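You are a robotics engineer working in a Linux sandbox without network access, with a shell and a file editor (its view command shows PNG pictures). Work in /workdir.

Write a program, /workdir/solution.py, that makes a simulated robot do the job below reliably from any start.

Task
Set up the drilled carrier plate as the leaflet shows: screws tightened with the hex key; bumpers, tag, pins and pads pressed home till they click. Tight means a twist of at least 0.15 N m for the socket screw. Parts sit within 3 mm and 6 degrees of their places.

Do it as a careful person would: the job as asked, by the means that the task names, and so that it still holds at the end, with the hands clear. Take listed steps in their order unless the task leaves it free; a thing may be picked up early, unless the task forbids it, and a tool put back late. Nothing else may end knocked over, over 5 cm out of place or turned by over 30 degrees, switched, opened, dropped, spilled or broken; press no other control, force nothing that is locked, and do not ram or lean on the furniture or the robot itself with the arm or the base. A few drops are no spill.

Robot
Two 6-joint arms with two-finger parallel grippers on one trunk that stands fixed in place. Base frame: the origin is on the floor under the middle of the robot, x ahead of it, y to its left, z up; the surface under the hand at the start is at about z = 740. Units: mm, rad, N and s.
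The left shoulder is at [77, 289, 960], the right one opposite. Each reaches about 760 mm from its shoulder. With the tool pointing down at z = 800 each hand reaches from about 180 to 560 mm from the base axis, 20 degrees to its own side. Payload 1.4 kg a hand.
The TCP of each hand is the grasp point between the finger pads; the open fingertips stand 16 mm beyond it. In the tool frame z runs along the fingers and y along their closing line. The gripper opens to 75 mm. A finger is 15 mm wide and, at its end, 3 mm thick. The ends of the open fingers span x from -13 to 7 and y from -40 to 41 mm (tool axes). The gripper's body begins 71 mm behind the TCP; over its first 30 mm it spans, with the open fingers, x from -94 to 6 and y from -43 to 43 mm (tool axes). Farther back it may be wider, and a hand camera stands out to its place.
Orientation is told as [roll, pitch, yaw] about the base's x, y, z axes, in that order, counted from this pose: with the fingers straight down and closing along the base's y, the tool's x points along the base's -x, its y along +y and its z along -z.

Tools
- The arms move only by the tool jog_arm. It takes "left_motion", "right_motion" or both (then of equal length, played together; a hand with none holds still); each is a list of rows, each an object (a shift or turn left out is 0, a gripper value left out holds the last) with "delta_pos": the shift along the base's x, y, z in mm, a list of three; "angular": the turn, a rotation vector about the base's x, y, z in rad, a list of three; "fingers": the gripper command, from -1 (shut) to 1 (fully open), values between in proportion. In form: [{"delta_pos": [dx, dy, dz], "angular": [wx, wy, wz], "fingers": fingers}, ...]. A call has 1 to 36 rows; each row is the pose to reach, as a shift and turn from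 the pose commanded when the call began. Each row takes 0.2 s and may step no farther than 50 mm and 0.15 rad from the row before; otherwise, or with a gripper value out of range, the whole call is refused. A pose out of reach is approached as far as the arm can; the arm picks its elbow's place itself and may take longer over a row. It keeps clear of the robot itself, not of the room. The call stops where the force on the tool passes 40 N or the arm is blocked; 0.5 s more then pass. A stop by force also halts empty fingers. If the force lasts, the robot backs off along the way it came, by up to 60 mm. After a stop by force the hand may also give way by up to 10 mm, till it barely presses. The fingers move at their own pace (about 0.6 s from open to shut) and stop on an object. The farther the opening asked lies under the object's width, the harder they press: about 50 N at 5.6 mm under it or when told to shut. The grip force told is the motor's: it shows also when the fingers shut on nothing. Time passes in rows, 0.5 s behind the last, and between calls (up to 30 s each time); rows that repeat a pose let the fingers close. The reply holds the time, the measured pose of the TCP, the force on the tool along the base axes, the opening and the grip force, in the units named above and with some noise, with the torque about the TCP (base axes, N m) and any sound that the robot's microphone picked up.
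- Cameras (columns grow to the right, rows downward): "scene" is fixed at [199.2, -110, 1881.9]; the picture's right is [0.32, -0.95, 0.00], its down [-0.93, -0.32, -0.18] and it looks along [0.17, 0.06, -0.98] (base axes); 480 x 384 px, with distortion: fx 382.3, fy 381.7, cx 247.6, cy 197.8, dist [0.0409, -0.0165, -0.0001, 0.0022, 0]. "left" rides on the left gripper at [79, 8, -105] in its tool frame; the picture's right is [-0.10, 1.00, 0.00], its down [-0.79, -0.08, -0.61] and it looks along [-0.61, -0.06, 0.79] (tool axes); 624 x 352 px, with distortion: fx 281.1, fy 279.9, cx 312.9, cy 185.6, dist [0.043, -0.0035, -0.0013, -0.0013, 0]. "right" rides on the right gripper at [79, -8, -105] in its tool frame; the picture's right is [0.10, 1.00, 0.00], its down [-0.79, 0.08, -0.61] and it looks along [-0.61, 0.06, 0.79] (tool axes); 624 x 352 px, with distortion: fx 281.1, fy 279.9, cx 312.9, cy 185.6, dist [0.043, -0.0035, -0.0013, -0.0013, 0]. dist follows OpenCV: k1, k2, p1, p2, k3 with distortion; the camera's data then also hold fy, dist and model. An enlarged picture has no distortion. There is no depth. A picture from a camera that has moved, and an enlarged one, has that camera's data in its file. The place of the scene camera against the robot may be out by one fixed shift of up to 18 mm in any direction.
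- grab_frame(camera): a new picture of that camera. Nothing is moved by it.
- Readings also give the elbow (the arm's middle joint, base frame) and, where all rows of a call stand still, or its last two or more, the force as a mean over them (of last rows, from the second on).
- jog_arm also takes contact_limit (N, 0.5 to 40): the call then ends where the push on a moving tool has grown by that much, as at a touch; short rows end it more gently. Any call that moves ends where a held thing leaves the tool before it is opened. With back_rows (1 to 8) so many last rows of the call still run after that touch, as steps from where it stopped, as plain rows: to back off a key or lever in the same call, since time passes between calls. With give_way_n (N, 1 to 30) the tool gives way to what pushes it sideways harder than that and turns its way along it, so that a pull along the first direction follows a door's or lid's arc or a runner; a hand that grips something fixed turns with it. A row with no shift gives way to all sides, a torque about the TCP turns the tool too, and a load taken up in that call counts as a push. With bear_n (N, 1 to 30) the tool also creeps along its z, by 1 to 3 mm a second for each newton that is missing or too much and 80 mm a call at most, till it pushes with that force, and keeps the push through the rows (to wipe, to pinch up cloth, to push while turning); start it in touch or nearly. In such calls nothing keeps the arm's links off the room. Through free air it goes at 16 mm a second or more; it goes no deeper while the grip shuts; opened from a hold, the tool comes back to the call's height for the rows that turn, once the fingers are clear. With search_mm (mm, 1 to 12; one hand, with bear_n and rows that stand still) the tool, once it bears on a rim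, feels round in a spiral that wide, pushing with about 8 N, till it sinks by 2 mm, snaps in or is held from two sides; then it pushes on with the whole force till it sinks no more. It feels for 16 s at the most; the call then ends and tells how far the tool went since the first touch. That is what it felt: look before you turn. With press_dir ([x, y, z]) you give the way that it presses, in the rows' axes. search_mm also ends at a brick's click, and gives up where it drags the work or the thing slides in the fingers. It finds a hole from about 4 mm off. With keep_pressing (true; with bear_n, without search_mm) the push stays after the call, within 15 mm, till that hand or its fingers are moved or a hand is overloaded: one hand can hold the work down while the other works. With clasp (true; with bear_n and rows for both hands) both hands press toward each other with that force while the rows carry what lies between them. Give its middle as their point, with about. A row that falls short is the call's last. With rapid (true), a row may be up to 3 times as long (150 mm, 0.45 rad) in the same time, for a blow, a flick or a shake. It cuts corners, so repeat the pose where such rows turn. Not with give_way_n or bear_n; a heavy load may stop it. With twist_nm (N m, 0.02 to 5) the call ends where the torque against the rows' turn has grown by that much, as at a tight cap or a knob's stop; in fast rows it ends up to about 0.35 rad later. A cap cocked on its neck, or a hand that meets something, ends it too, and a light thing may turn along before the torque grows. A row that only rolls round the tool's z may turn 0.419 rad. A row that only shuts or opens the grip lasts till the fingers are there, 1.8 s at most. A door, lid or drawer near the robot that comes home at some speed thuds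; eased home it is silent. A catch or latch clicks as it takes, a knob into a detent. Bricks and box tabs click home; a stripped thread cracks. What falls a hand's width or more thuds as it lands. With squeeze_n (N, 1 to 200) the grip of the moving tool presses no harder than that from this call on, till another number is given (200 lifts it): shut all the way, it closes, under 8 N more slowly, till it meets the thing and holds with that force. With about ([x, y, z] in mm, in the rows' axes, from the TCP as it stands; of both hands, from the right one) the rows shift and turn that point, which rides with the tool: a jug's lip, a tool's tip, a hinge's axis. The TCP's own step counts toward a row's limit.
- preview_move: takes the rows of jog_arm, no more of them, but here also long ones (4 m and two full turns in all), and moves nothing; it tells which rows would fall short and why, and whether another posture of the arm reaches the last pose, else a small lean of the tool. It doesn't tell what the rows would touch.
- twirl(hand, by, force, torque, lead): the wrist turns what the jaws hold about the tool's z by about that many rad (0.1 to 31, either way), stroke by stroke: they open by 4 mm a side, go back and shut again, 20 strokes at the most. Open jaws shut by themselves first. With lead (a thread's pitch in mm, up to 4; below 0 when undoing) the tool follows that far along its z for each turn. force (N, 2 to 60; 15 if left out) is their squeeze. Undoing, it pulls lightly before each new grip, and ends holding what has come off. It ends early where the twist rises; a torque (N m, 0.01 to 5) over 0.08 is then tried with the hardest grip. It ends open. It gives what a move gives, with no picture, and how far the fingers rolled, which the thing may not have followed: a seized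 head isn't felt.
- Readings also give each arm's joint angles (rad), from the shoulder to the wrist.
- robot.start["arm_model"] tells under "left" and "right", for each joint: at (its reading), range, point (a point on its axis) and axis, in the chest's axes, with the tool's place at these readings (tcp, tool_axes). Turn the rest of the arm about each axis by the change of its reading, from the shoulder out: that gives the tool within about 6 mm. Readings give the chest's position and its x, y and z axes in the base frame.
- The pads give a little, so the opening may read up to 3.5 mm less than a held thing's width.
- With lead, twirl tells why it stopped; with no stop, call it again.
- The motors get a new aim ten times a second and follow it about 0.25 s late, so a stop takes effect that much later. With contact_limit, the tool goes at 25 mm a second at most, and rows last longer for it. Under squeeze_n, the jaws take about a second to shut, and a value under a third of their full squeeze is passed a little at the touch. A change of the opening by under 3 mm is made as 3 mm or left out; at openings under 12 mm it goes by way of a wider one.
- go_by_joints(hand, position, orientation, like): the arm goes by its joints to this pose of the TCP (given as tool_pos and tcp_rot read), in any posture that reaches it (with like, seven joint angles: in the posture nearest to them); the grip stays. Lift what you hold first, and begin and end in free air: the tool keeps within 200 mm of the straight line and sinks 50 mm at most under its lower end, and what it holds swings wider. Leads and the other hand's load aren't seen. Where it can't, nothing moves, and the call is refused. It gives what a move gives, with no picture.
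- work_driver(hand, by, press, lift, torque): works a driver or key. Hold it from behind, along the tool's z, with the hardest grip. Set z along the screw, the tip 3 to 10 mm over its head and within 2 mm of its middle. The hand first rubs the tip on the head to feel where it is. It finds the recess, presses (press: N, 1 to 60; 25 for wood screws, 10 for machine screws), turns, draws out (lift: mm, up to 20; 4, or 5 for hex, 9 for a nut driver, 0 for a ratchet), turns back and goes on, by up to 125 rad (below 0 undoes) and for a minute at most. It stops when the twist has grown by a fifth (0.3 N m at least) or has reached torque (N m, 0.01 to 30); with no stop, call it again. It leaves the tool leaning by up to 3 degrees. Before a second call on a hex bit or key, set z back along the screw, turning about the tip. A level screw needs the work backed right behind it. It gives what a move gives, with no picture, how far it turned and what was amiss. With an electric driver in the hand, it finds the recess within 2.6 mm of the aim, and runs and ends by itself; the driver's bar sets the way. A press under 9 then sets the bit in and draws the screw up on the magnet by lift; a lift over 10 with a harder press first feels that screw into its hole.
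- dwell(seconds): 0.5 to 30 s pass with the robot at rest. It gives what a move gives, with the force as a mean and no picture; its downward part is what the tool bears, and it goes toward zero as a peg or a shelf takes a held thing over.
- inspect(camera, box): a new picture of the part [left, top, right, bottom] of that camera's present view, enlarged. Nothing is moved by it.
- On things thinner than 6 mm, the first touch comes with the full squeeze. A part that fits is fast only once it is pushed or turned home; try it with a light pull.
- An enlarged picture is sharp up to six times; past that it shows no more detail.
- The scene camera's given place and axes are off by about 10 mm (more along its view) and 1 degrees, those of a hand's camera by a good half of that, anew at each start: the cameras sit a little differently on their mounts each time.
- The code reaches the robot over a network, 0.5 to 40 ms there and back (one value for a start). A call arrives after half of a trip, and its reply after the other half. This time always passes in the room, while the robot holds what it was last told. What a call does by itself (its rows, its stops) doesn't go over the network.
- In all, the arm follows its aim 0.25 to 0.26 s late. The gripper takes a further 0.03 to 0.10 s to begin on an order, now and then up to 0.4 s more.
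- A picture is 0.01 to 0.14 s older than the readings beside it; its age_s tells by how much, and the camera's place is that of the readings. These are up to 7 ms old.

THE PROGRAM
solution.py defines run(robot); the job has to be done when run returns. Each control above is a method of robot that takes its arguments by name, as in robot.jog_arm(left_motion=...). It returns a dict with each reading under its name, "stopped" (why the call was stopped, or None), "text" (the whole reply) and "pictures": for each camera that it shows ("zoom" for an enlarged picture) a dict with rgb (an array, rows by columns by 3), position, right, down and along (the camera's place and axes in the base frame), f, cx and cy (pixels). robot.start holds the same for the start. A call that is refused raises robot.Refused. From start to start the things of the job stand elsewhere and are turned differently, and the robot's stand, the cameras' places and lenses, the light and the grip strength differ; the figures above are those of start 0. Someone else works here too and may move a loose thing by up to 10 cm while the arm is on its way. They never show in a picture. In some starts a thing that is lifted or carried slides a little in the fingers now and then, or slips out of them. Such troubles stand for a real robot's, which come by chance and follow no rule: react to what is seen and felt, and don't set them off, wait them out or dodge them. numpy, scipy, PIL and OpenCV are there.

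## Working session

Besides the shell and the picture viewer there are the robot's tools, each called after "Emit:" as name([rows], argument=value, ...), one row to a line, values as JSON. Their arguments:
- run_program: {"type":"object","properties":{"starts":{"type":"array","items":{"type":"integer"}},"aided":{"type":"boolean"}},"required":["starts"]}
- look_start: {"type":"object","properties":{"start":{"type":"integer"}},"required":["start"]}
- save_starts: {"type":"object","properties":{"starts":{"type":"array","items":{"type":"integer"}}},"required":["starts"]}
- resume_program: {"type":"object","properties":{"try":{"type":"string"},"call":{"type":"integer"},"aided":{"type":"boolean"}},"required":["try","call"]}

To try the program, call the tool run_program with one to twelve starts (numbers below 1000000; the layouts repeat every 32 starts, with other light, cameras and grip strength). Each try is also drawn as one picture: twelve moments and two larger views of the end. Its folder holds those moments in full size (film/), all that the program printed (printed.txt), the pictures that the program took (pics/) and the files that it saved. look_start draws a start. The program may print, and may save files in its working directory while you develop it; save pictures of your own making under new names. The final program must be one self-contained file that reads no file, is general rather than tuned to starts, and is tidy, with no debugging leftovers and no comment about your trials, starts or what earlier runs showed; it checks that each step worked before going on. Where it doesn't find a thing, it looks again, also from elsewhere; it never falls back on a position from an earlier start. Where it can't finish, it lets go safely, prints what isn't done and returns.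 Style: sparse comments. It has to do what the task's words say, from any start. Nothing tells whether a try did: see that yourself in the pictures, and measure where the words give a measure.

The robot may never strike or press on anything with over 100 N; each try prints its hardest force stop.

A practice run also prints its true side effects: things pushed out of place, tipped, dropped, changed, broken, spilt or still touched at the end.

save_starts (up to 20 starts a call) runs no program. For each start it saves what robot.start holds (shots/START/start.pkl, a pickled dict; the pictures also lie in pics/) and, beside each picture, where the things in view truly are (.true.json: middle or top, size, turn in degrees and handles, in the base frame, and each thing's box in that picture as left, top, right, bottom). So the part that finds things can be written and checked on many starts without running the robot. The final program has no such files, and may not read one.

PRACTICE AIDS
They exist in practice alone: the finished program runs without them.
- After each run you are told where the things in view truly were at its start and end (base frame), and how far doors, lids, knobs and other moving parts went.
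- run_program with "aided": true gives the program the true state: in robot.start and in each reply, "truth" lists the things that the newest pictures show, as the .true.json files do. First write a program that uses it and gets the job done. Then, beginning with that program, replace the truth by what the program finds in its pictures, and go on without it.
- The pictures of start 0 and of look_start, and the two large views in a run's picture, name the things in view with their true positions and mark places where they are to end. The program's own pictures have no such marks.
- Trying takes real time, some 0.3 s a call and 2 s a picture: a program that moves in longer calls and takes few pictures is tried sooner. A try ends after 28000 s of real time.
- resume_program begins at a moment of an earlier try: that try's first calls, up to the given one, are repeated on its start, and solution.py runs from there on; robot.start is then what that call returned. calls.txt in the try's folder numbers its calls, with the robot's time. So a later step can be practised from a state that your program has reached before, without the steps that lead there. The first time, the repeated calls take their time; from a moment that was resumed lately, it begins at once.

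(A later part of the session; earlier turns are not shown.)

```bash
cd /workdir; cat src/j_fit.py src/l_job.py
```

```text
# ---------------------------------------------------------------- fitting the parts

CLICKING = (BUMPER, TAG, THIN_PIN, THICK_PIN, PAD)


class Astray(Trouble):
    """The plate or the key block is not where it was thought to be."""


class Balked(Trouble):
    """A part does not go in as it is held."""


class Fitter(Handler):
    def align(self, arm, seat, views, doubt, hidden=()):
        """Correct the arm's pose by what the views show around this seat."""
        spot, others = apply(seat.pose, (0, 0, seat.entry)), self.world.blockers(arm.held, *seat.below())
        found = fit(seat.landmarks, seat.root, [(view, view.pose) for view in views], [doubt] * 3 + [0.004 * doubt] * 3, shift(spot),
                    lambda view: [b for b in others(view) if b[1] is not seat.root] + [(shape, view.tool @ M, 0.8) for shape, M in hidden])
        note('plate', found.score, found.count, untwist(shift(-spot) @ found.pose @ inv(seat.root) @ shift(spot)) * (1, 1, 1, 57, 57, 57))
        if found.score > 0.35:
            arm.local = seat.root @ inv(found.pose) @ arm.local
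            for view in views:
                arm.place(view)
        return found.score > 0.35

    def sight(self, arm, seat, doubt):
        """Measure the held part, and the things around its seat, from where the hand is."""
        thing, spot = arm.held, apply(seat.pose, (0, 0, seat.entry))
        if arm.has_lost():
            raise Trouble(f'the {thing.kind.name} slipped out')
        foot = apply(arm.pose() @ arm.grip, thing.kind.cloud[thing.kind.cloud[:, 2] < 42])
        views = [arm.look(), arm.look(np.vstack([widened(foot, 6), spot + box(-16, 16, -16, 16, -6, 0)]))]
        self.fit_held(arm, views if thing.kind.height > 42 else views[1:], 0.5 * doubt, self.world.blockers(thing)(views[0])[1:])
        if thing.kind is KEY:
            self.find_tip(arm, views[1], min(doubt, 2), 0.25 if seat.under else 0.1)
        good = self.align(arm, seat, views, doubt, [(thing.shape, arm.grip)])
        note('view', views[0], 'wide', 'plate', self.world.plate)
        return good

    def offset(self, arm, seat):
        return apply(inv(seat.pose) @ arm.pose(), arm.grip[:3, 3])

    def push(self, arm, seat, tool, force):
        """Press the held part down with this force; returns its height over the seat."""
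        try:
            arm.bear(self.aim(arm, seat.pose, tool, max(self.offset(arm, seat)[2], 0)), -force * EZ, arm.grip[:3, 3])
        except Stopped as stop:
            if not re.search('blocked|fell short', str(stop)):
                raise
        note('push', force, self.offset(arm, seat), np.degrees((inv(seat.pose) @ arm.pose() @ arm.grip)[:2, 2]), 'F', np.array(self.link.reply[arm.name + '_wrist_force']), arm.width())
        return self.offset(arm, seat)[2]

    def get_bearings(self, arm, seat):
        if not (self.sight(arm, seat, 2.0) or self.sight(arm, seat, 5.0)):
            raise Astray(f'{seat.name} is not seen')

    def touch_down(self, arm, seat, tool, nudge):
        """Lower the held part, by sight, onto the mouth of its seat."""
        arm.line(shift(nudge) @ self.aim(arm, seat.pose, tool, seat.entry + 3.5), step=8)
        self.sight(arm, seat, 1.0)
        note('hover', self.offset(arm, seat), nudge)
        hover = shift(nudge) @ self.aim(arm, seat.pose, tool, seat.entry + 3.5)
        arm.settle(hover, 0.8, arm.grip[:3, 3], 3)
        note('settled', self.offset(arm, seat))
        arm.line(shift(0, 0, -6) @ hover, step=3, learn=0)
        note('touch', self.offset(arm, seat))

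    def sinks(self, arm, seat, tool):
        """Push the part into the mouth; it gets a firm push only once it is seen to be on its way."""
        for force in (2, 4, 7, 11, 16):
            if force == 11:
                self.sight(arm, seat, 1.0)
                x, y, z = self.offset(arm, seat)
                note('seen', x, y, z)
                if z > seat.entry - (0.4 if np.hypot(x, y) < 0.6 else 1.5):
                    return False
            if self.push(arm, seat, tool, force) < seat.started or 'snap' in self.link.heard:
                return norm(self.offset(arm, seat)[:2]) < 7
        return False

    def enter(self, arm, seat, tool):
        """Bring the held part over its seat and get it well started there, feeling round the place if need be."""
        room, nudges, again = Room(self.world, arm.held), [(0, 0)], False
        self.travel(arm, self.aim(arm, seat.pose, tool, seat.entry + 14))
        self.get_bearings(arm, seat)
        self.link.heard, ray = '', frame(rz(heading(-tool[:3, 0])))
        for attempt in range(8):
            deepest, nudge = self.aim(arm, seat.pose, tool, seat.entry - 4), apply(ray, (*nudges[0], 0))
            if arm.slack(deepest) < 0.03 or room.lack(deepest[None], hand_cloud(arm, arm.span))[0] > 1:
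                raise Trouble(f'the {seat.kind.name} has turned in the fingers')
            self.touch_down(arm, seat, tool, nudge)
            if self.sinks(arm, seat, tool):
                return
            miss = seat.pose[:3, :3] @ self.offset(arm, seat) - nudge
            if not attempt:
                ahead = 2 * np.sign(seat.entry - miss[2])
                nudges += [(ahead, 0), (-ahead, 0), (0, 1.8), (0, -1.8), (2 * ahead, 0), (-2 * ahead, 0), (0, 0)]
            again = norm(miss[:2]) > 1.3 and not again
            nudges = nudges if again else nudges[1:]
            self.push(arm, seat, tool, 0)
            arm.line(self.aim(arm, seat.pose, tool, seat.entry + 9), step=8)
        raise Balked(f'the {seat.kind.name} does not go in at {seat.name}')

    def press(self, arm, seat, tool):
        """Push the started part home, till it clicks if it is of that sort, and leave it there."""
        seat.thing, height = arm.held, 99
        with contextlib.suppress(Stopped):
            for force in (8, 12, 16, 20, 24, 30) if seat.kind in CLICKING else (3, 6, 12):
                if 'snap' in self.link.heard or height < (-7 if seat.kind in CLICKING else 1):
                    break
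                height = self.push(arm, seat, tool, force)
        height = self.offset(arm, seat)[2]
        note('pressed', force, self.link.heard, self.offset(arm, seat))
        seat.clicked |= 'snap' in self.link.heard
        seat.thing.pose, seat.thing.home = seat.pose @ shift(0, 0, height * (height > 1.5 and not seat.clicked)), True
        with contextlib.suppress(Stopped):
            self.push(arm, seat, tool, 0)
        self.let_go(arm)
        self.rise(arm)

    def seen_height(self, arm, seat):
        """Look how far the part stands above its seat."""
        thing = seat.thing
        views = [arm.look(), arm.look(around(thing, thing.pose, 12))]
        self.align(arm, seat, views, 1.0)
        found = max((fit(thing.shape, pose, [(views[1], views[1].pose)], [0.4, 0.4, 2.5, 0.02, 0.02, 1e-3], shift(thing.middle()),
                         self.world.blockers(thing), colour=thing.kind.colour)
                     for pose in (seat.pose, seat.pose @ shift(0, 0, 0.7 * seat.entry))), key=lambda found: found.score)
        fill, height = colour_fill(self.world, views[1], thing.kind, found.pose), apply(inv(seat.pose), found.pose[:3, 3])[2]
        note('view', views[1], 'seated', thing.kind.name, found.pose)
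        note('seated', found.score, found.count, fill, untwist(inv(seat.pose) @ found.pose) * (1, 1, 1, 57, 57, 57))
        if (found.score < 0.3 or fill < -0.1) and not seat.clicked:
            seat.thing = None
            raise Gone(thing)
        return height if found.score >= 0.3 else 0

    def confirm(self, seat, arm=None):
        """Check that the part is home; if it is not, take it by a better hold and press again."""
        thing = seat.thing
        for attempt in range(4):
            if arm:
                height = self.seen_height(arm, seat)
                thing.pose = seat.pose @ shift(0, 0, height * (height > 1))
                if height < 2 if seat.clicked else height < 1.2 and (seat.kind not in CLICKING or attempt > 2):
                    thing.pose, seat.done = seat.pose, True
                    return
            legs = pickups(self.arms, Room(self.world, thing), thing.kind, shift(0, 0, -2.5) @ seat.pose)
            if not legs or attempt == 3:
                break
            leg = min(legs, key=lambda leg: leg.cost + 8 * angle(leg.take[:3, 2], -EZ) ** 2 - 0.3 * attempt * leg.take[2, 3])
            arm, leg.take = leg.arm, thing.pose @ inv(seat.pose) @ shift(0, 0, 2.5) @ leg.take
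            note('again', arm.name, np.degrees(angle(leg.take[:3, 2], -EZ)))
            self.take_hold(thing, leg)
            self.link.heard = ''
            self.press(arm, seat, leg.take)
        raise Trouble(f'the {seat.kind.name} at {seat.name} is not home')


# ---------------------------------------------------------------- the job

LONGEST = 3600


class Job(Screwer):
    def loose(self, *kinds):
        return [thing for thing in self.world.all(*kinds) if not thing.home]

    def holder(self):
        return next((arm for arm in self.arms if arm.held), None)

    def is_late(self):
        return self.link.reply['t'] > LONGEST

    def search(self, spot):
        """Look again round the spot, and farther afield if need be, till every loose thing is accounted for."""
        world, views = self.world, []
        spot = np.r_[spot[:2], world.floor(spot[None])[0] + 10]
        for _ in range(3):
            views += self.look_at(spot, views)
        for thing in self.loose(KEY, *PARTS):
            if norm(thing.middle() - spot) < 160 and all(arm.held is not thing for arm in self.arms):
                fills = [colour_fill(world, view, thing.kind, thing.pose) for view in views if world.coverage(view, thing.middle()[None])[0]]
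                if fills and max(fills) < 0.3:
                    world.things.remove(thing)
        world.find_missing(views)
        note('search', spot, [kind.name for kind in world.missing()], [(t.kind.name, t.middle(), t.fill) for t in self.loose(KEY, *PARTS) if norm(t.middle() - spot) < 160])
        if world.missing() or not all(thing.sure for thing in self.loose(KEY, *PARTS) if norm(thing.middle() - spot) < 160):
            self.stock_take(views)

    def find_again(self, thing):
        if all(arm.held is not thing for arm in self.arms):
            self.world.things.remove(thing)
            self.search(thing.middle())
            self.world.things += [thing] * (thing.kind in self.world.missing())

    def find_plate_again(self):
        world, views = self.world, []
        for _ in range(3):
            views += self.look_at(world.plate[:3, 3], views)
        found = find_plate(views)
        if found:
            moved = level(found.pose, PLATE_TOP) @ inv(world.plate)
            world.plate = moved @ world.plate
            for thing in world.all(*PARTS):
                thing.pose = moved @ thing.pose if thing.home else thing.pose
        world.things = [thing for thing in world.things if thing.kind is not BLOCK] + (world.find_fixture(views, BLOCK) or world.all(BLOCK))

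    def recover(self, trouble):
        """Get the hands clear after a mishap and find out where things now are."""
        self.link.call('dwell', seconds=0.7)
        lost, spot = getattr(trouble, 'thing', None), None
        for arm in self.arms:
            if arm.has_lost():
                lost, arm.held.pose, arm.held = arm.held, arm.pose() @ arm.grip, None
            if not arm.held and self.link.reply[arm.name + '_finger_force'] > 3:
                arm.fingers(min(75, arm.width() + 10))
            if isinstance(trouble, Stopped) and not is_parked(arm):
                spot = arm.pose()[:3, 3]
        for arm in sorted(self.arms, key=lambda arm: arm.held is not None):
            self.park(arm)
        for arm in self.arms:
            if arm.held and isinstance(trouble, Balked):
                self.put_aside(arm)
        if lost:
            spot = lost.middle()
            self.world.things.remove(lost)
            self.world.ghosts.append(lost)
            for seat in itertools.chain(*self.steps):
                seat.thing = None if seat.thing is lost else seat.thing
        if isinstance(trouble, Astray):
            self.find_plate_again()
        if spot is not None:
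            self.search(spot)

    def persist(self, action, *arguments, tries=5):
        for _ in range(tries):
            try:
                action(*arguments)
                return True
            except (Trouble, ValueError, IndexError) as trouble:
                print(f'{trouble}')
                note('trouble', trouble)
                with contextlib.suppress(Trouble):
                    self.recover(trouble)
            if self.is_late():
                break
        return False

    def put_aside(self, arm):
        """Lay down what the hand holds."""
        thing, room, legs = arm.held, Room(self.world, arm.held), [Leg(arm, inv(arm.grip), arm.span, 0)]
        for tilts, height in itertools.product((thing.kind.lies, thing.kind.rests), (0, 2, 5, 12)):
            options = [option for pose in resting_poses(self.world, room, thing.kind, tilts)
                       for option in setdowns(room, thing.kind, pose, legs, -height)]
            if options:
                tool = min(options, key=lambda option: option[0] + 0.03 * option[2][2, 3])[2]
                self.set_down(arm, shift(0, 0, height) @ tool @ arm.grip, tool)
                thing.pose = shift(0, 0, -height) @ thing.pose
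                return
        raise Trouble(f'there is no way to lay the {thing.kind.name} down')

    def free_hands(self, keep=None):
        for arm in self.arms:
            if arm.held and arm.held.kind is not keep:
                self.put_aside(arm)

    def follow_route(self, thing, legs):
        """Carry the thing along its legs; False if it comes to sit in the fingers otherwise than planned."""
        for leg in legs:
            if leg.aloft:
                self.hand_over(thing, leg)
            elif leg.take is not None:
                if leg.before:
                    self.set_down(leg.before.arm, leg.leave @ inv(leg.before.grasp), leg.leave)
                self.pick(thing, leg)
            axis = np.outer((0, thing.kind.height), EZ)
            if norm(apply(leg.arm.grip, axis) - apply(inv(leg.grasp), axis), axis=1).max() > 3 + 0.03 * thing.kind.height:
                return False
        return True

    def neighbours(self, kind, pose, within):
        """The loose parts of other kinds that come so near to such a thing in this pose, the nearest first."""
        gaps = {thing: thing.shape.distance(apply(inv(thing.pose) @ pose, kind.cloud)).min() for thing in self.loose(*PARTS) if thing.kind is not kind}
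        return sorted((thing for thing in gaps if gaps[thing] < within), key=gaps.get)

    def has_room(self, seat):
        return bool(pickups(self.arms, Room(self.world, *self.loose(seat.kind)), seat.kind, seat.pose))

    def clear_way(self, seat):
        """Move off a loose thing that lies on this seat or leaves the hands no room there."""
        near = self.neighbours(seat.kind, seat.pose, 45)
        if near and (self.neighbours(seat.kind, seat.pose, 2) or not self.has_room(seat)):
            self.draw_near(near[0], False)

    def fetch(self, seats):
        """Get a part for one of these seats into a hand that can fit it; returns the arm, the seat and the tool pose there."""
        kind = seats[0].kind
        if not self.loose(kind):
            self.stock_take([])
        for seat in seats:
            if not self.holder():
                self.clear_way(seat)
        for attempt in range(6):
            things = [arm.held for arm in self.arms if arm.held] or sorted(self.loose(kind), key=lambda thing: (
                -self.world.floor(thing.middle()[None])[0], min(norm(thing.middle() - base) for base in BASES.values())))
            thing, route = next(((thing, route) for thing in things for route in [plan_route(self.world, self.arms, thing, seats)] if route), (None, None))
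            if route:
                _, legs, seat, tool = route
                note('=====', seat.name, kind.name, [(l.arm.name, l.aloft, l.width, round(np.degrees(angle(l.take[:3, 2], -EZ)))) for l in legs if l.take is not None], 'lean', np.degrees(angle(tool[:3, 2], -EZ)), route[0], 't', self.link.reply['t'])
                if self.follow_route(thing, legs):
                    return legs[-1].arm, seat, tool
            elif self.holder():
                self.free_hands()
            else:
                things += [other for thing in things for other in self.neighbours(kind, thing.pose, 45)]
                if not any(map(self.has_room, seats)) or not any(self.draw_near(thing, attempt % 2 == 0) for thing in things):
                    break
        raise Trouble(f'no {kind.name} can be brought to its place')

    def draw_near(self, thing, rather_slide):
        """Move a thing that cannot be taken properly where it lies to a handier spot."""
        leg, slide, flat = rough_pickup(self.world, self.arms, thing), None, thing.kind.height < 20 and thing.pose[2, 2] > 0.97
        if not leg and (flat or abs(thing.pose[2, 2]) < 0.8) or flat and rather_slide and leg.cost > 3.5:
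            slide = plan_drag(self.world, self.arms, thing)
        if slide:
            self.drag(thing, *slide)
        elif leg:
            note('=====', 'rough', thing.kind.name, [(leg.arm.name, False, round(leg.width), round(np.degrees(angle(leg.take[:3, 2], -EZ))))], 'lean', 0, 99 + leg.cost, 't', self.link.reply['t'])
            self.pick(thing, leg)
            self.put_aside(leg.arm)
        if leg or slide:
            self.find_again(thing)
        return bool(leg or slide)

    def fit_one(self, seats):
        seat, arm = next((seat for seat in seats if seat.thing), None), None
        self.free_hands(None if seat else seats[0].kind)
        if not seat:
            arm, seat, tool = self.fetch(seats)
            self.enter(arm, seat, tool)
            self.press(arm, seat, tool)
        self.confirm(seat, arm)

    def return_key(self, stand):
        """Stand the key in its block again."""
        self.free_hands(KEY)
        standing = any(key.pose[2, 2] > 0.98 and norm(apply(inv(stand.pose), key.pose[:3, 3])) < 15 for key in self.world.all(KEY))
        if self.holder() or not standing:
            self.stand_key(self.holder() or self.fetch([stand])[0], stand)

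    def use_key(self, stand, seats):
        """Tighten those of the screws that are not yet tight."""
        if not self.holder() or self.holder().held is not stand.thing:
            self.return_key(stand)
            stand.thing = self.world.all(KEY)[0]
            self.take_key(stand.thing, seats)
        for seat in seats:
            if not seat.tight:
                self.tighten(self.holder(), seat)

    def tighten_screws(self, seats):
        self.persist(self.free_hands)
        seats = [seat for seat in seats if seat.done and self.persist(self.run_down, seat, tries=3)]
        keys, blocks = self.world.all(KEY), self.world.all(BLOCK)
        if seats and keys and blocks:
            stand = KeyStand(self.world, keys[0])
            self.persist(self.use_key, stand, seats, tries=7)
            if not self.persist(self.return_key, stand):
                print('Not done: the hex key is not back in its block.')

    def work(self):
        for step in self.steps:
            for kind in dict.fromkeys(seat.kind for seat in step):
                seats = [seat for seat in step if seat.kind is kind and not seat.done and (not seat.under or seat.under.done)]
                while seats and not self.is_late():
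                    if not self.persist(self.fit_one, seats):
                        seats.remove(next((seat for seat in seats if seat.thing), seats[0]))
                    seats = [seat for seat in seats if not seat.done]
                    note('hook', 'seat', self)
            if step[0].kind is SCREW and not self.is_late():
                self.tighten_screws(step)
                note('hook', 'screws', self)

    def run(self):
        try:
            self.survey()
        except Trouble as trouble:
            print(f'Nothing is done: {trouble}.')
            return
        self.steps = make_steps(self.world)
        note('hook', 'survey', self)
        self.work()
        self.persist(self.free_hands)
        for arm in self.arms:
            self.persist(self.park, arm, tries=2)
        undone = [f'{seat.kind.name} at {seat.name}' for seat in itertools.chain(*self.steps) if not seat.done or seat.kind is SCREW and not seat.tight]
        print('Not done: ' + ', '.join(undone) + '.' if undone else 'The plate is set up.')


def run(robot):
    Job(robot).run()
```

```bash
cd /workdir; cat src/k_screws.py
```

```text
# ---------------------------------------------------------------- the screws

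PITCH, SCREW_TRAVEL, SOCKET_DEPTH, TIGHT = 1.25, 6.5, 4.0, 0.3


def widest_turn(arm, room, pivot, grasp, cloud):
    """The first and last angle of the longest clockwise turn about the pivot's z that the arm can make with this grasp."""
    tools = pivot @ spins(72) @ grasp
    good = (arm.slack(tools) > 0.12) & (arm.slack(shift(0, 0, 20) @ tools) > 0.04)
    good[good] = room.lack(tools[good], cloud) <= 0
    runs = [np.argmin(np.r_[np.roll(good[::-1], i + 1), False]) for i in range(72)]
    first = int(np.argmax(runs))
    return first * np.pi / 36, (first - runs[first] + 1) * np.pi / 36


def head_grasp(lean):
    """A grasp of a screw's head that keeps the fingers above its underside."""
    R = ry(-lean) @ DOWN
    return frame(R, (-6.25 * max(0, 1 - lean / 0.7), 0, 27.3) - R @ (6, 0, 16))


def turning(arm, pivot, grasp, first, last, sink=0.0):
    """Joint angles that turn the hand about the pivot's z, sinking by so much."""
    return [arm.solve(pivot @ frame(rz(first + s * (last - first)), (0, 0, -s * sink)) @ grasp)
            for s in np.linspace(0, 1, int(abs(last - first) / 0.1) + 2)[1:]]


def key_grasp(lean):
    """A grasp of the key's handle by its ends; a leaning hand holds it deeper, which keeps the tip in view."""
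    R = ry(-lean) @ DOWN
    return frame(R, (KEY_LENGTH - 11 - 21 * lean ** 2) * EZ - R @ (-1.5, 0, 7.5))


def key_tool(arm, seat, turn, place):
    return seat.pose @ frame(rz(turn), place) @ inv(arm.grip)


def lookout(arm, room, seat, turn):
    """The tool pose with the key short of its seat and beside it, from where the camera sees both, and how good that is."""
    over, options = key_tool(arm, seat, turn, (seat.entry + 13) * EZ), []
    back = rz(heading((over @ arm.eye - seat.pose)[:3, 3]))
    for short, aside in itertools.product((12, 22, 32, 0), (11, -11)):
        M = shift(back @ (short, aside, 0)) @ over
        _, down, along = apply(inv(M @ arm.eye) @ seat.pose, seat.entry * EZ)
        worth = min(arm.slack(M), 0.15) + min(down / along + 0.56, 0) - 0.02 * max(0, room.lack(M[None], hand_cloud(arm, arm.span, True))[0])
        options.append((M, worth - 0.0005 * abs(short - 12)))
    return max(options, key=lambda option: option[1])


def corner_angle(view, top):
    """The angle, about the middle of this head's top, of a corner of its socket: the dark reaches farthest out there."""
    ring = np.c_[np.cos(np.arange(120) * np.pi / 60), np.sin(np.arange(120) * np.pi / 60), np.zeros(120)]
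    points = np.linspace(2.95, 3.45, 6)[:, None, None] * ring - 0.3 * EZ
    light = np.log(view.sample(view.project(apply(inv(view.pose) @ top, points))).mean((0, 2)) + 8)
    return -np.angle(-np.fft.rfft(light)[6]) / 6


def socket(screw_seat):
    x, y, z = screw_seat.local[:3, 3]
    return Seat(screw_seat.world, f'the {screw_seat.name} screw', KEY, x, y, z + SCREW.height - SOCKET_DEPTH, SOCKET_DEPTH, under=screw_seat)


class Screwer(Fitter):
    def screw_height(self, arm, seat, doubt):
        """Look how high the screw stands over the place where its thread takes."""
        screw = seat.thing
        views = [arm.look() for _ in range(int(doubt > 1))] + [arm.look(around(seat.under.thing, seat.under.pose, 3 + doubt))]
        self.align(arm, seat, views, doubt)
        found = fit(screw.shape, screw.pose, [(views[-1], views[-1].pose)], [0.2, 0.2, doubt, 0.004, 0.004, 1e-3], screw.pose @ shift(0, 0, 29),
                    self.world.blockers(screw), colour='black')
        note('view', views[-1], 'screw', 'screw', found.pose)
        note('screw', found.score, found.count, apply(inv(seat.pose) @ found.pose, (0, 0, 29)) - (0, 0, 29))
        if found.score < 0.3:
            raise Trouble(f'the {seat.name} screw is not seen in its hole')
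        return apply(inv(seat.pose), found.pose[:3, 3])[2]

    def stroke(self, arm, screw, grasp, first, span):
        """Pinch the head lightly, turn it, let go and turn back."""
        pivot, sink = screw.pose, span * PITCH / (2 * np.pi)
        arm.line(pivot @ frame(rz(first)) @ grasp, step=8)
        arm.settle(pivot @ frame(rz(first)) @ grasp, 1.4, (0, 0, 14), 2)
        note('at head', apply(inv(pivot) @ arm.pose() @ inv(grasp), (0, 0, 30)) - (0, 0, 30))
        arm.fingers(0, 6)
        note('pinched', arm.width(), self.link.reply[arm.name + '_finger_force'])
        with contextlib.suppress(Stopped):
            arm.follow(turning(arm, pivot, grasp, first, first - span, sink), learn=0, press=1.0, turn=0.14)
        note('turned', apply(inv(pivot) @ arm.pose() @ inv(grasp), (0, 0, 30)) - (0, 0, 30), arm.width())
        arm.follow([arm.goal], learn=0, width=27)
        reached = first - span + wrap(heading((inv(pivot) @ arm.pose() @ inv(grasp))[:3, 0]) - first + span)
        arm.follow(turning(arm, shift(0, 0, 1.5) @ pivot, grasp, reached, first), turn=0.14)

    def run_down(self, seat):
        """Spin the screw in by hand until a last quarter turn is left for the key."""
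        screw, room, options = seat.thing, Room(self.world, seat.thing), []
        for arm, lean in itertools.product(self.arms, np.radians([5, 15, 25, 35, 45])):
            first, last = widest_turn(arm, room, seat.pose @ shift(0, 0, -SCREW_TRAVEL), head_grasp(lean), hand_cloud(arm, 27, stroke=14))
            options.append((min(first - last, 3.4) - 0.5 * lean, arm, head_grasp(lean), first, last))
        _, arm, grasp, first, last = max(options, key=lambda option: option[0])
        span = min(first - last, 3.4)
        first = (first + last + span) / 2
        note('run down', arm.name, np.degrees([angle(grasp[:3, 2], -EZ), first, span]))
        if span < 0.5:
            raise Trouble(f'there is no room to turn the {seat.name} screw')
        self.travel(arm, shift(0, 0, 14) @ screw.pose @ frame(rz(first)) @ grasp, 27)
        self.screw_height(arm, seat, 2.5)
        arm.line(shift(0, 0, 3) @ screw.pose @ frame(rz(first)) @ grasp, step=8)
        start = self.screw_height(arm, seat, 1.0)
        bias = start if abs(start) < 0.9 else 0
        gaps, patience = [SCREW_TRAVEL + start - bias], int(9 / span) + 2
        while gaps[-1] > 0.35 and (len(gaps) < patience or gaps[-patience] - gaps[-1] > 0.3):
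            self.stroke(arm, screw, grasp, first, min(span, 2 * np.pi * (gaps[-1] - 0.2) / PITCH))
            gaps.append(SCREW_TRAVEL + self.screw_height(arm, seat, 1.0) - bias)
            screw.pose = seat.pose @ shift(0, 0, gaps[-1] - SCREW_TRAVEL)
        self.rise(arm)
        note('gaps', np.array(gaps))
        if gaps[-1] > 1.3:
            raise Trouble(f'the {seat.name} screw does not run in')
        seat.local = inv(seat.root) @ screw.pose

    def take_key(self, key, seats):
        """Draw the key from its block, in the grasp that leaves most room to turn it on the screws."""
        room, options = Room(self.world, key), []
        for arm, lean, flip in itertools.product(self.arms, np.radians([10, 18, 26, 33, 39, 45, 49, 53]), spins(2)):
            grasp = key_grasp(lean)
            take = key.pose @ flip @ grasp
            cost = pose_costs(arm, room, take[None, None], np.array([72]), 3)[0, 0] + reach_cost(arm, shift(0, 0, 12) @ take)
            if np.isfinite(cost):
                spans = [np.subtract(*widest_turn(arm, room, socket(seat).pose, grasp, hand_cloud(arm, 72))) for seat in seats]
                cost += 5 * (arm.slack(shift(0, 0, 50) @ shift(8 * unit(key.pose[:3, 3] - arm.base)) @ take) < 0.05)
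                options.append((min(*spans, 1.8) + 3 * min(*spans, 1.3) - 0.2 * cost - lean - 4.5 * max(0, lean - 0.7), Leg(arm, grasp, 72, cost, take)))
        if not options:
            raise Trouble('the hex key is out of reach')
        leg = max(options, key=lambda option: option[0])[1]
        note('key', leg.arm.name, np.degrees(angle(leg.take[:3, 2], -EZ)))
        self.pick(key, leg)
        key.home = False
        self.rise(leg.arm)

    def socket_angle(self, arm, seat):
        screw = seat.under
        view = arm.look(apply(screw.pose, box(-9, 9, -9, 9, 25, 33)))
        found = fit(SCREW.shape, screw.pose, [(view, view.pose)], [0.4, 0.4, 0.4, 1e-3, 1e-3, 1e-3], screw.pose @ shift(0, 0, 29),
                    self.world.blockers(screw.thing, arm.held), colour='black')
        note('view', view, 'socket', 'screw', found.pose)
        note('socket', found.score, np.degrees(corner_angle(view, found.pose @ shift(0, 0, SCREW.height))) % 60)
        return corner_angle(view, found.pose @ shift(0, 0, SCREW.height))

    def land_key(self, arm, seat, turn, aim, wiggle):
        """Set the tip down, always coming from the same side so that the joints' play tells alike; wiggle it, or else just go deeper."""
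        up, down = aim + (seat.entry + 4.5) * EZ, aim + (seat.entry - 1.5) * EZ
        aside = 4 * np.cross(EZ, unit(apply(inv(seat.pose), arm.base)))
        lifted = self.offset(arm, seat) * (1, 1, 0) + up * EZ
        arm.follow([arm.solve(key_tool(arm, seat, turn, place)) for place in (lifted, up + aside, up)], learn=0, step=5, rest=2)
        note('hover', self.offset(arm, seat), aim)
        arm.line(key_tool(arm, seat, turn, down), learn=0, step=3)
        note('touch', self.offset(arm, seat))
        if wiggle:
            path = [arm.solve(key_tool(arm, seat, turn + step * wiggle, down)) for step in (0, 0.5, 1, -0.5, -1, 0)]
            arm.follow([q for i, q in enumerate(path) if i % 5 == 0 or joint_slack(q) > 0.02], learn=0, press=3, turn=0.08, step=6, rest=2)
        else:
            arm.line(key_tool(arm, seat, turn, down - 10 * EZ), learn=0, step=4, rest=2)
        note('wiggled', self.offset(arm, seat))

    def peck(self, arm, seat, turn, rim, spread, wiggle=0.0):
        """Get the key's tip into its hole. It first lands on the rim: where it rests on top, a picture tells exactly where it is."""
        def sight_line():
            return unit(self.offset(arm, seat) - (inv(seat.pose) @ arm.pose() @ arm.eye)[:3, 3])

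        goals = [rim * EY, 0 * EY, 0 * EY] + [spread * rz(2.1 * i + i // 3) @ EX for i in range(6)]
        goals, lead = [rz(heading(sight_line())) @ goal for goal in goals], np.zeros(3)
        for attempt in range(8):
            self.land_key(arm, seat, turn, goals[0] + lead, wiggle)
            place = self.offset(arm, seat)
            sunk = seat.entry - place[2]
            if sunk > (2.2 if attempt else 3.5) and norm(place[:2]) < 4 if wiggle else sunk > 6:
                return True
            lead = lead - 0.8 * np.clip(place - goals[0], -3, 3) * (1, 1, 0)
            seen = self.sight(arm, seat, 1.0)
            slide = sight_line() * np.clip(seat.entry - self.offset(arm, seat)[2], -4, 4) / sight_line()[2]
            arm.grip = shift((inv(arm.pose()) @ seat.pose)[:3, :3] @ slide) @ arm.grip
            note('peck', attempt, goals[0], self.offset(arm, seat), 'slide', slide)
            if wiggle and attempt and seen and norm(self.offset(arm, seat)[:2]) < 0.65:
                return True
            if not attempt or norm((self.offset(arm, seat) - goals[0])[:2]) < 0.6 * spread:
                goals = goals[1:]
        return False

    def twist_on(self, arm):
        return self.link.reply[arm.name + '_torque'][2]

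    def move_key(self, arm, seat, turn, place, press):
        """Turn the key about its shaft to this angle, with its tip going to this place."""
        start = inv(seat.pose) @ arm.pose(arm.goal) @ arm.grip
        start[:3, 3] = self.offset(arm, seat)
        path = [arm.solve(seat.pose @ between(start, frame(rz(turn), place), s) @ inv(arm.grip)) for s in (1 / 3, 2 / 3, 1)]
        arm.follow(path, learn=0, press=press, turn=0.1, rest=2)
        note('turn', np.degrees(turn), self.offset(arm, seat), np.array(place), np.array(self.link.reply[arm.name + '_torque']), np.array(self.link.reply[arm.name + '_wrist_force']), self.link.heard)

    def turn_key(self, arm, seat, turn, last):
        """Turn the key till the screw is tight or the arm can go no farther; a tip that rests in the socket's mouth drops in on the way.
        Returns the angle reached, whether the key went in, and whether the screw is tight."""
        firm, engaged = 0, False
        for _ in range(40):
            place, torque = self.offset(arm, seat), self.twist_on(arm)
            if norm(place[:2]) > 4.5 or not -4.5 < place[2] < seat.entry + (-1.2 if engaged else 1.5):
                break
            firm, engaged = (firm + 1) * (torque > TIGHT - 0.03 * (firm > 0)), engaged or place[2] < seat.entry - 2.2
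            step = np.clip((TIGHT + 0.08 - torque) / 1.3, 0.02, min(0.26 if engaged else 0.17, max(turn - last, 0.05)))
            if firm > 1 or turn <= last - 0.04 * (torque > 0.18) or arm.slack(key_tool(arm, seat, turn - step, place)) < 0.02:
                break
            turn -= step
            self.move_key(arm, seat, turn, place * (0.8, 0.8, 1), 4)
        return turn, engaged, firm > 1

    def draw_key(self, arm, seat, turn):
        """Ease the key back till it is slack in the socket, and lift it out; returns the angle it is left at."""
        for count, pull in enumerate((0, 1, 2, 2, 3, 3, 4, 4, 5, 6, 7, 8, 10, 12)):
            place = self.offset(arm, seat)
            if place[2] > seat.entry + 1.5:
                break
            turn += np.clip(self.twist_on(arm) / 4, -0.03, 0.06) + 0.02 * (-1) ** count * (count > 2)
            self.move_key(arm, seat, turn, place * (0.8, 0.8, 1) + 2.5 * EZ, -pull)
        arm.line(key_tool(arm, seat, turn, (seat.entry + 14) * EZ), step=6, learn=0)
        note('out', self.offset(arm, seat))
        return turn

    def tighten(self, arm, screw_seat):
        """Set the key in the screw and turn it, setting it again as often as needed, till the twist is high enough."""
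        seat, room, misses = socket(screw_seat), Room(self.world, arm.held), 0
        first, last = widest_turn(arm, room, seat.pose, inv(arm.grip), hand_cloud(arm, 72))
        first = min(first, (first + last) / 2 + 1.3) + 0.04
        note('tighten', np.degrees([first, last]))
        watch = max(np.linspace(first, last, 9), key=lambda turn: lookout(arm, room, seat, turn)[1])
        self.travel(arm, lookout(arm, room, seat, watch)[0])
        for _ in range(10):
            self.get_bearings(arm, seat)
            turn, engaged = first - (first - self.socket_angle(arm, seat)) % (np.pi / 3), False
            arm.line(key_tool(arm, seat, turn, (seat.entry + 9) * EZ))
            if abs(turn - watch) > 0.3:
                self.sight(arm, seat, 1.5)
            if self.peck(arm, seat, turn, 3.5, 0.9 + 0.2 * misses, min(0.1 + 0.08 * misses, 0.3)):
                turn, engaged, screw_seat.tight = self.turn_key(arm, seat, turn, last)
            turn, misses = self.draw_key(arm, seat, turn), misses + (not engaged)
            if screw_seat.tight:
                self.sight(arm, seat, 2.0)
                return
            if misses > 3:
                break
            arm.line(lookout(arm, room, seat, watch)[0])
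        raise Trouble(f'the key does not get {seat.name} tight')

    def stand_key(self, arm, stand):
        """Lower the key into its block and let it go."""
        if not stand.adapt(arm):
            raise Balked('the key block cannot be reached with this hold')
        self.travel(arm, lookout(arm, Room(self.world, arm.held), stand, 0)[0])
        self.get_bearings(arm, stand)
        stand.adapt(arm)
        arm.line(key_tool(arm, stand, 0, (stand.entry + 9) * EZ))
        if not self.peck(arm, stand, 0, 8, 2):
            arm.line(key_tool(arm, stand, 0, (stand.entry + 14) * EZ), step=6, learn=0)
            raise Astray('the hex key does not find the hole in its block')
        place = self.offset(arm, stand) * (0.7, 0.7, 0)
        for press in (0, 1, 2):
            arm.line(key_tool(arm, stand, 0.05 * (-1) ** press * press, place), step=6, learn=0, press=press)
            note('lowered', self.offset(arm, stand))
            if self.offset(arm, stand)[2] < 5:
                break
        if self.offset(arm, stand)[2] > 15:
            raise Trouble('the hex key does not go down into its block')
        key = arm.held
        key.pose, key.home = shift(0, 0, -self.offset(arm, stand)[2]) @ arm.pose() @ arm.grip, True
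        self.let_go(arm)
        self.rise(arm, 30)
        self.examine(arm, key, 4.0)
```

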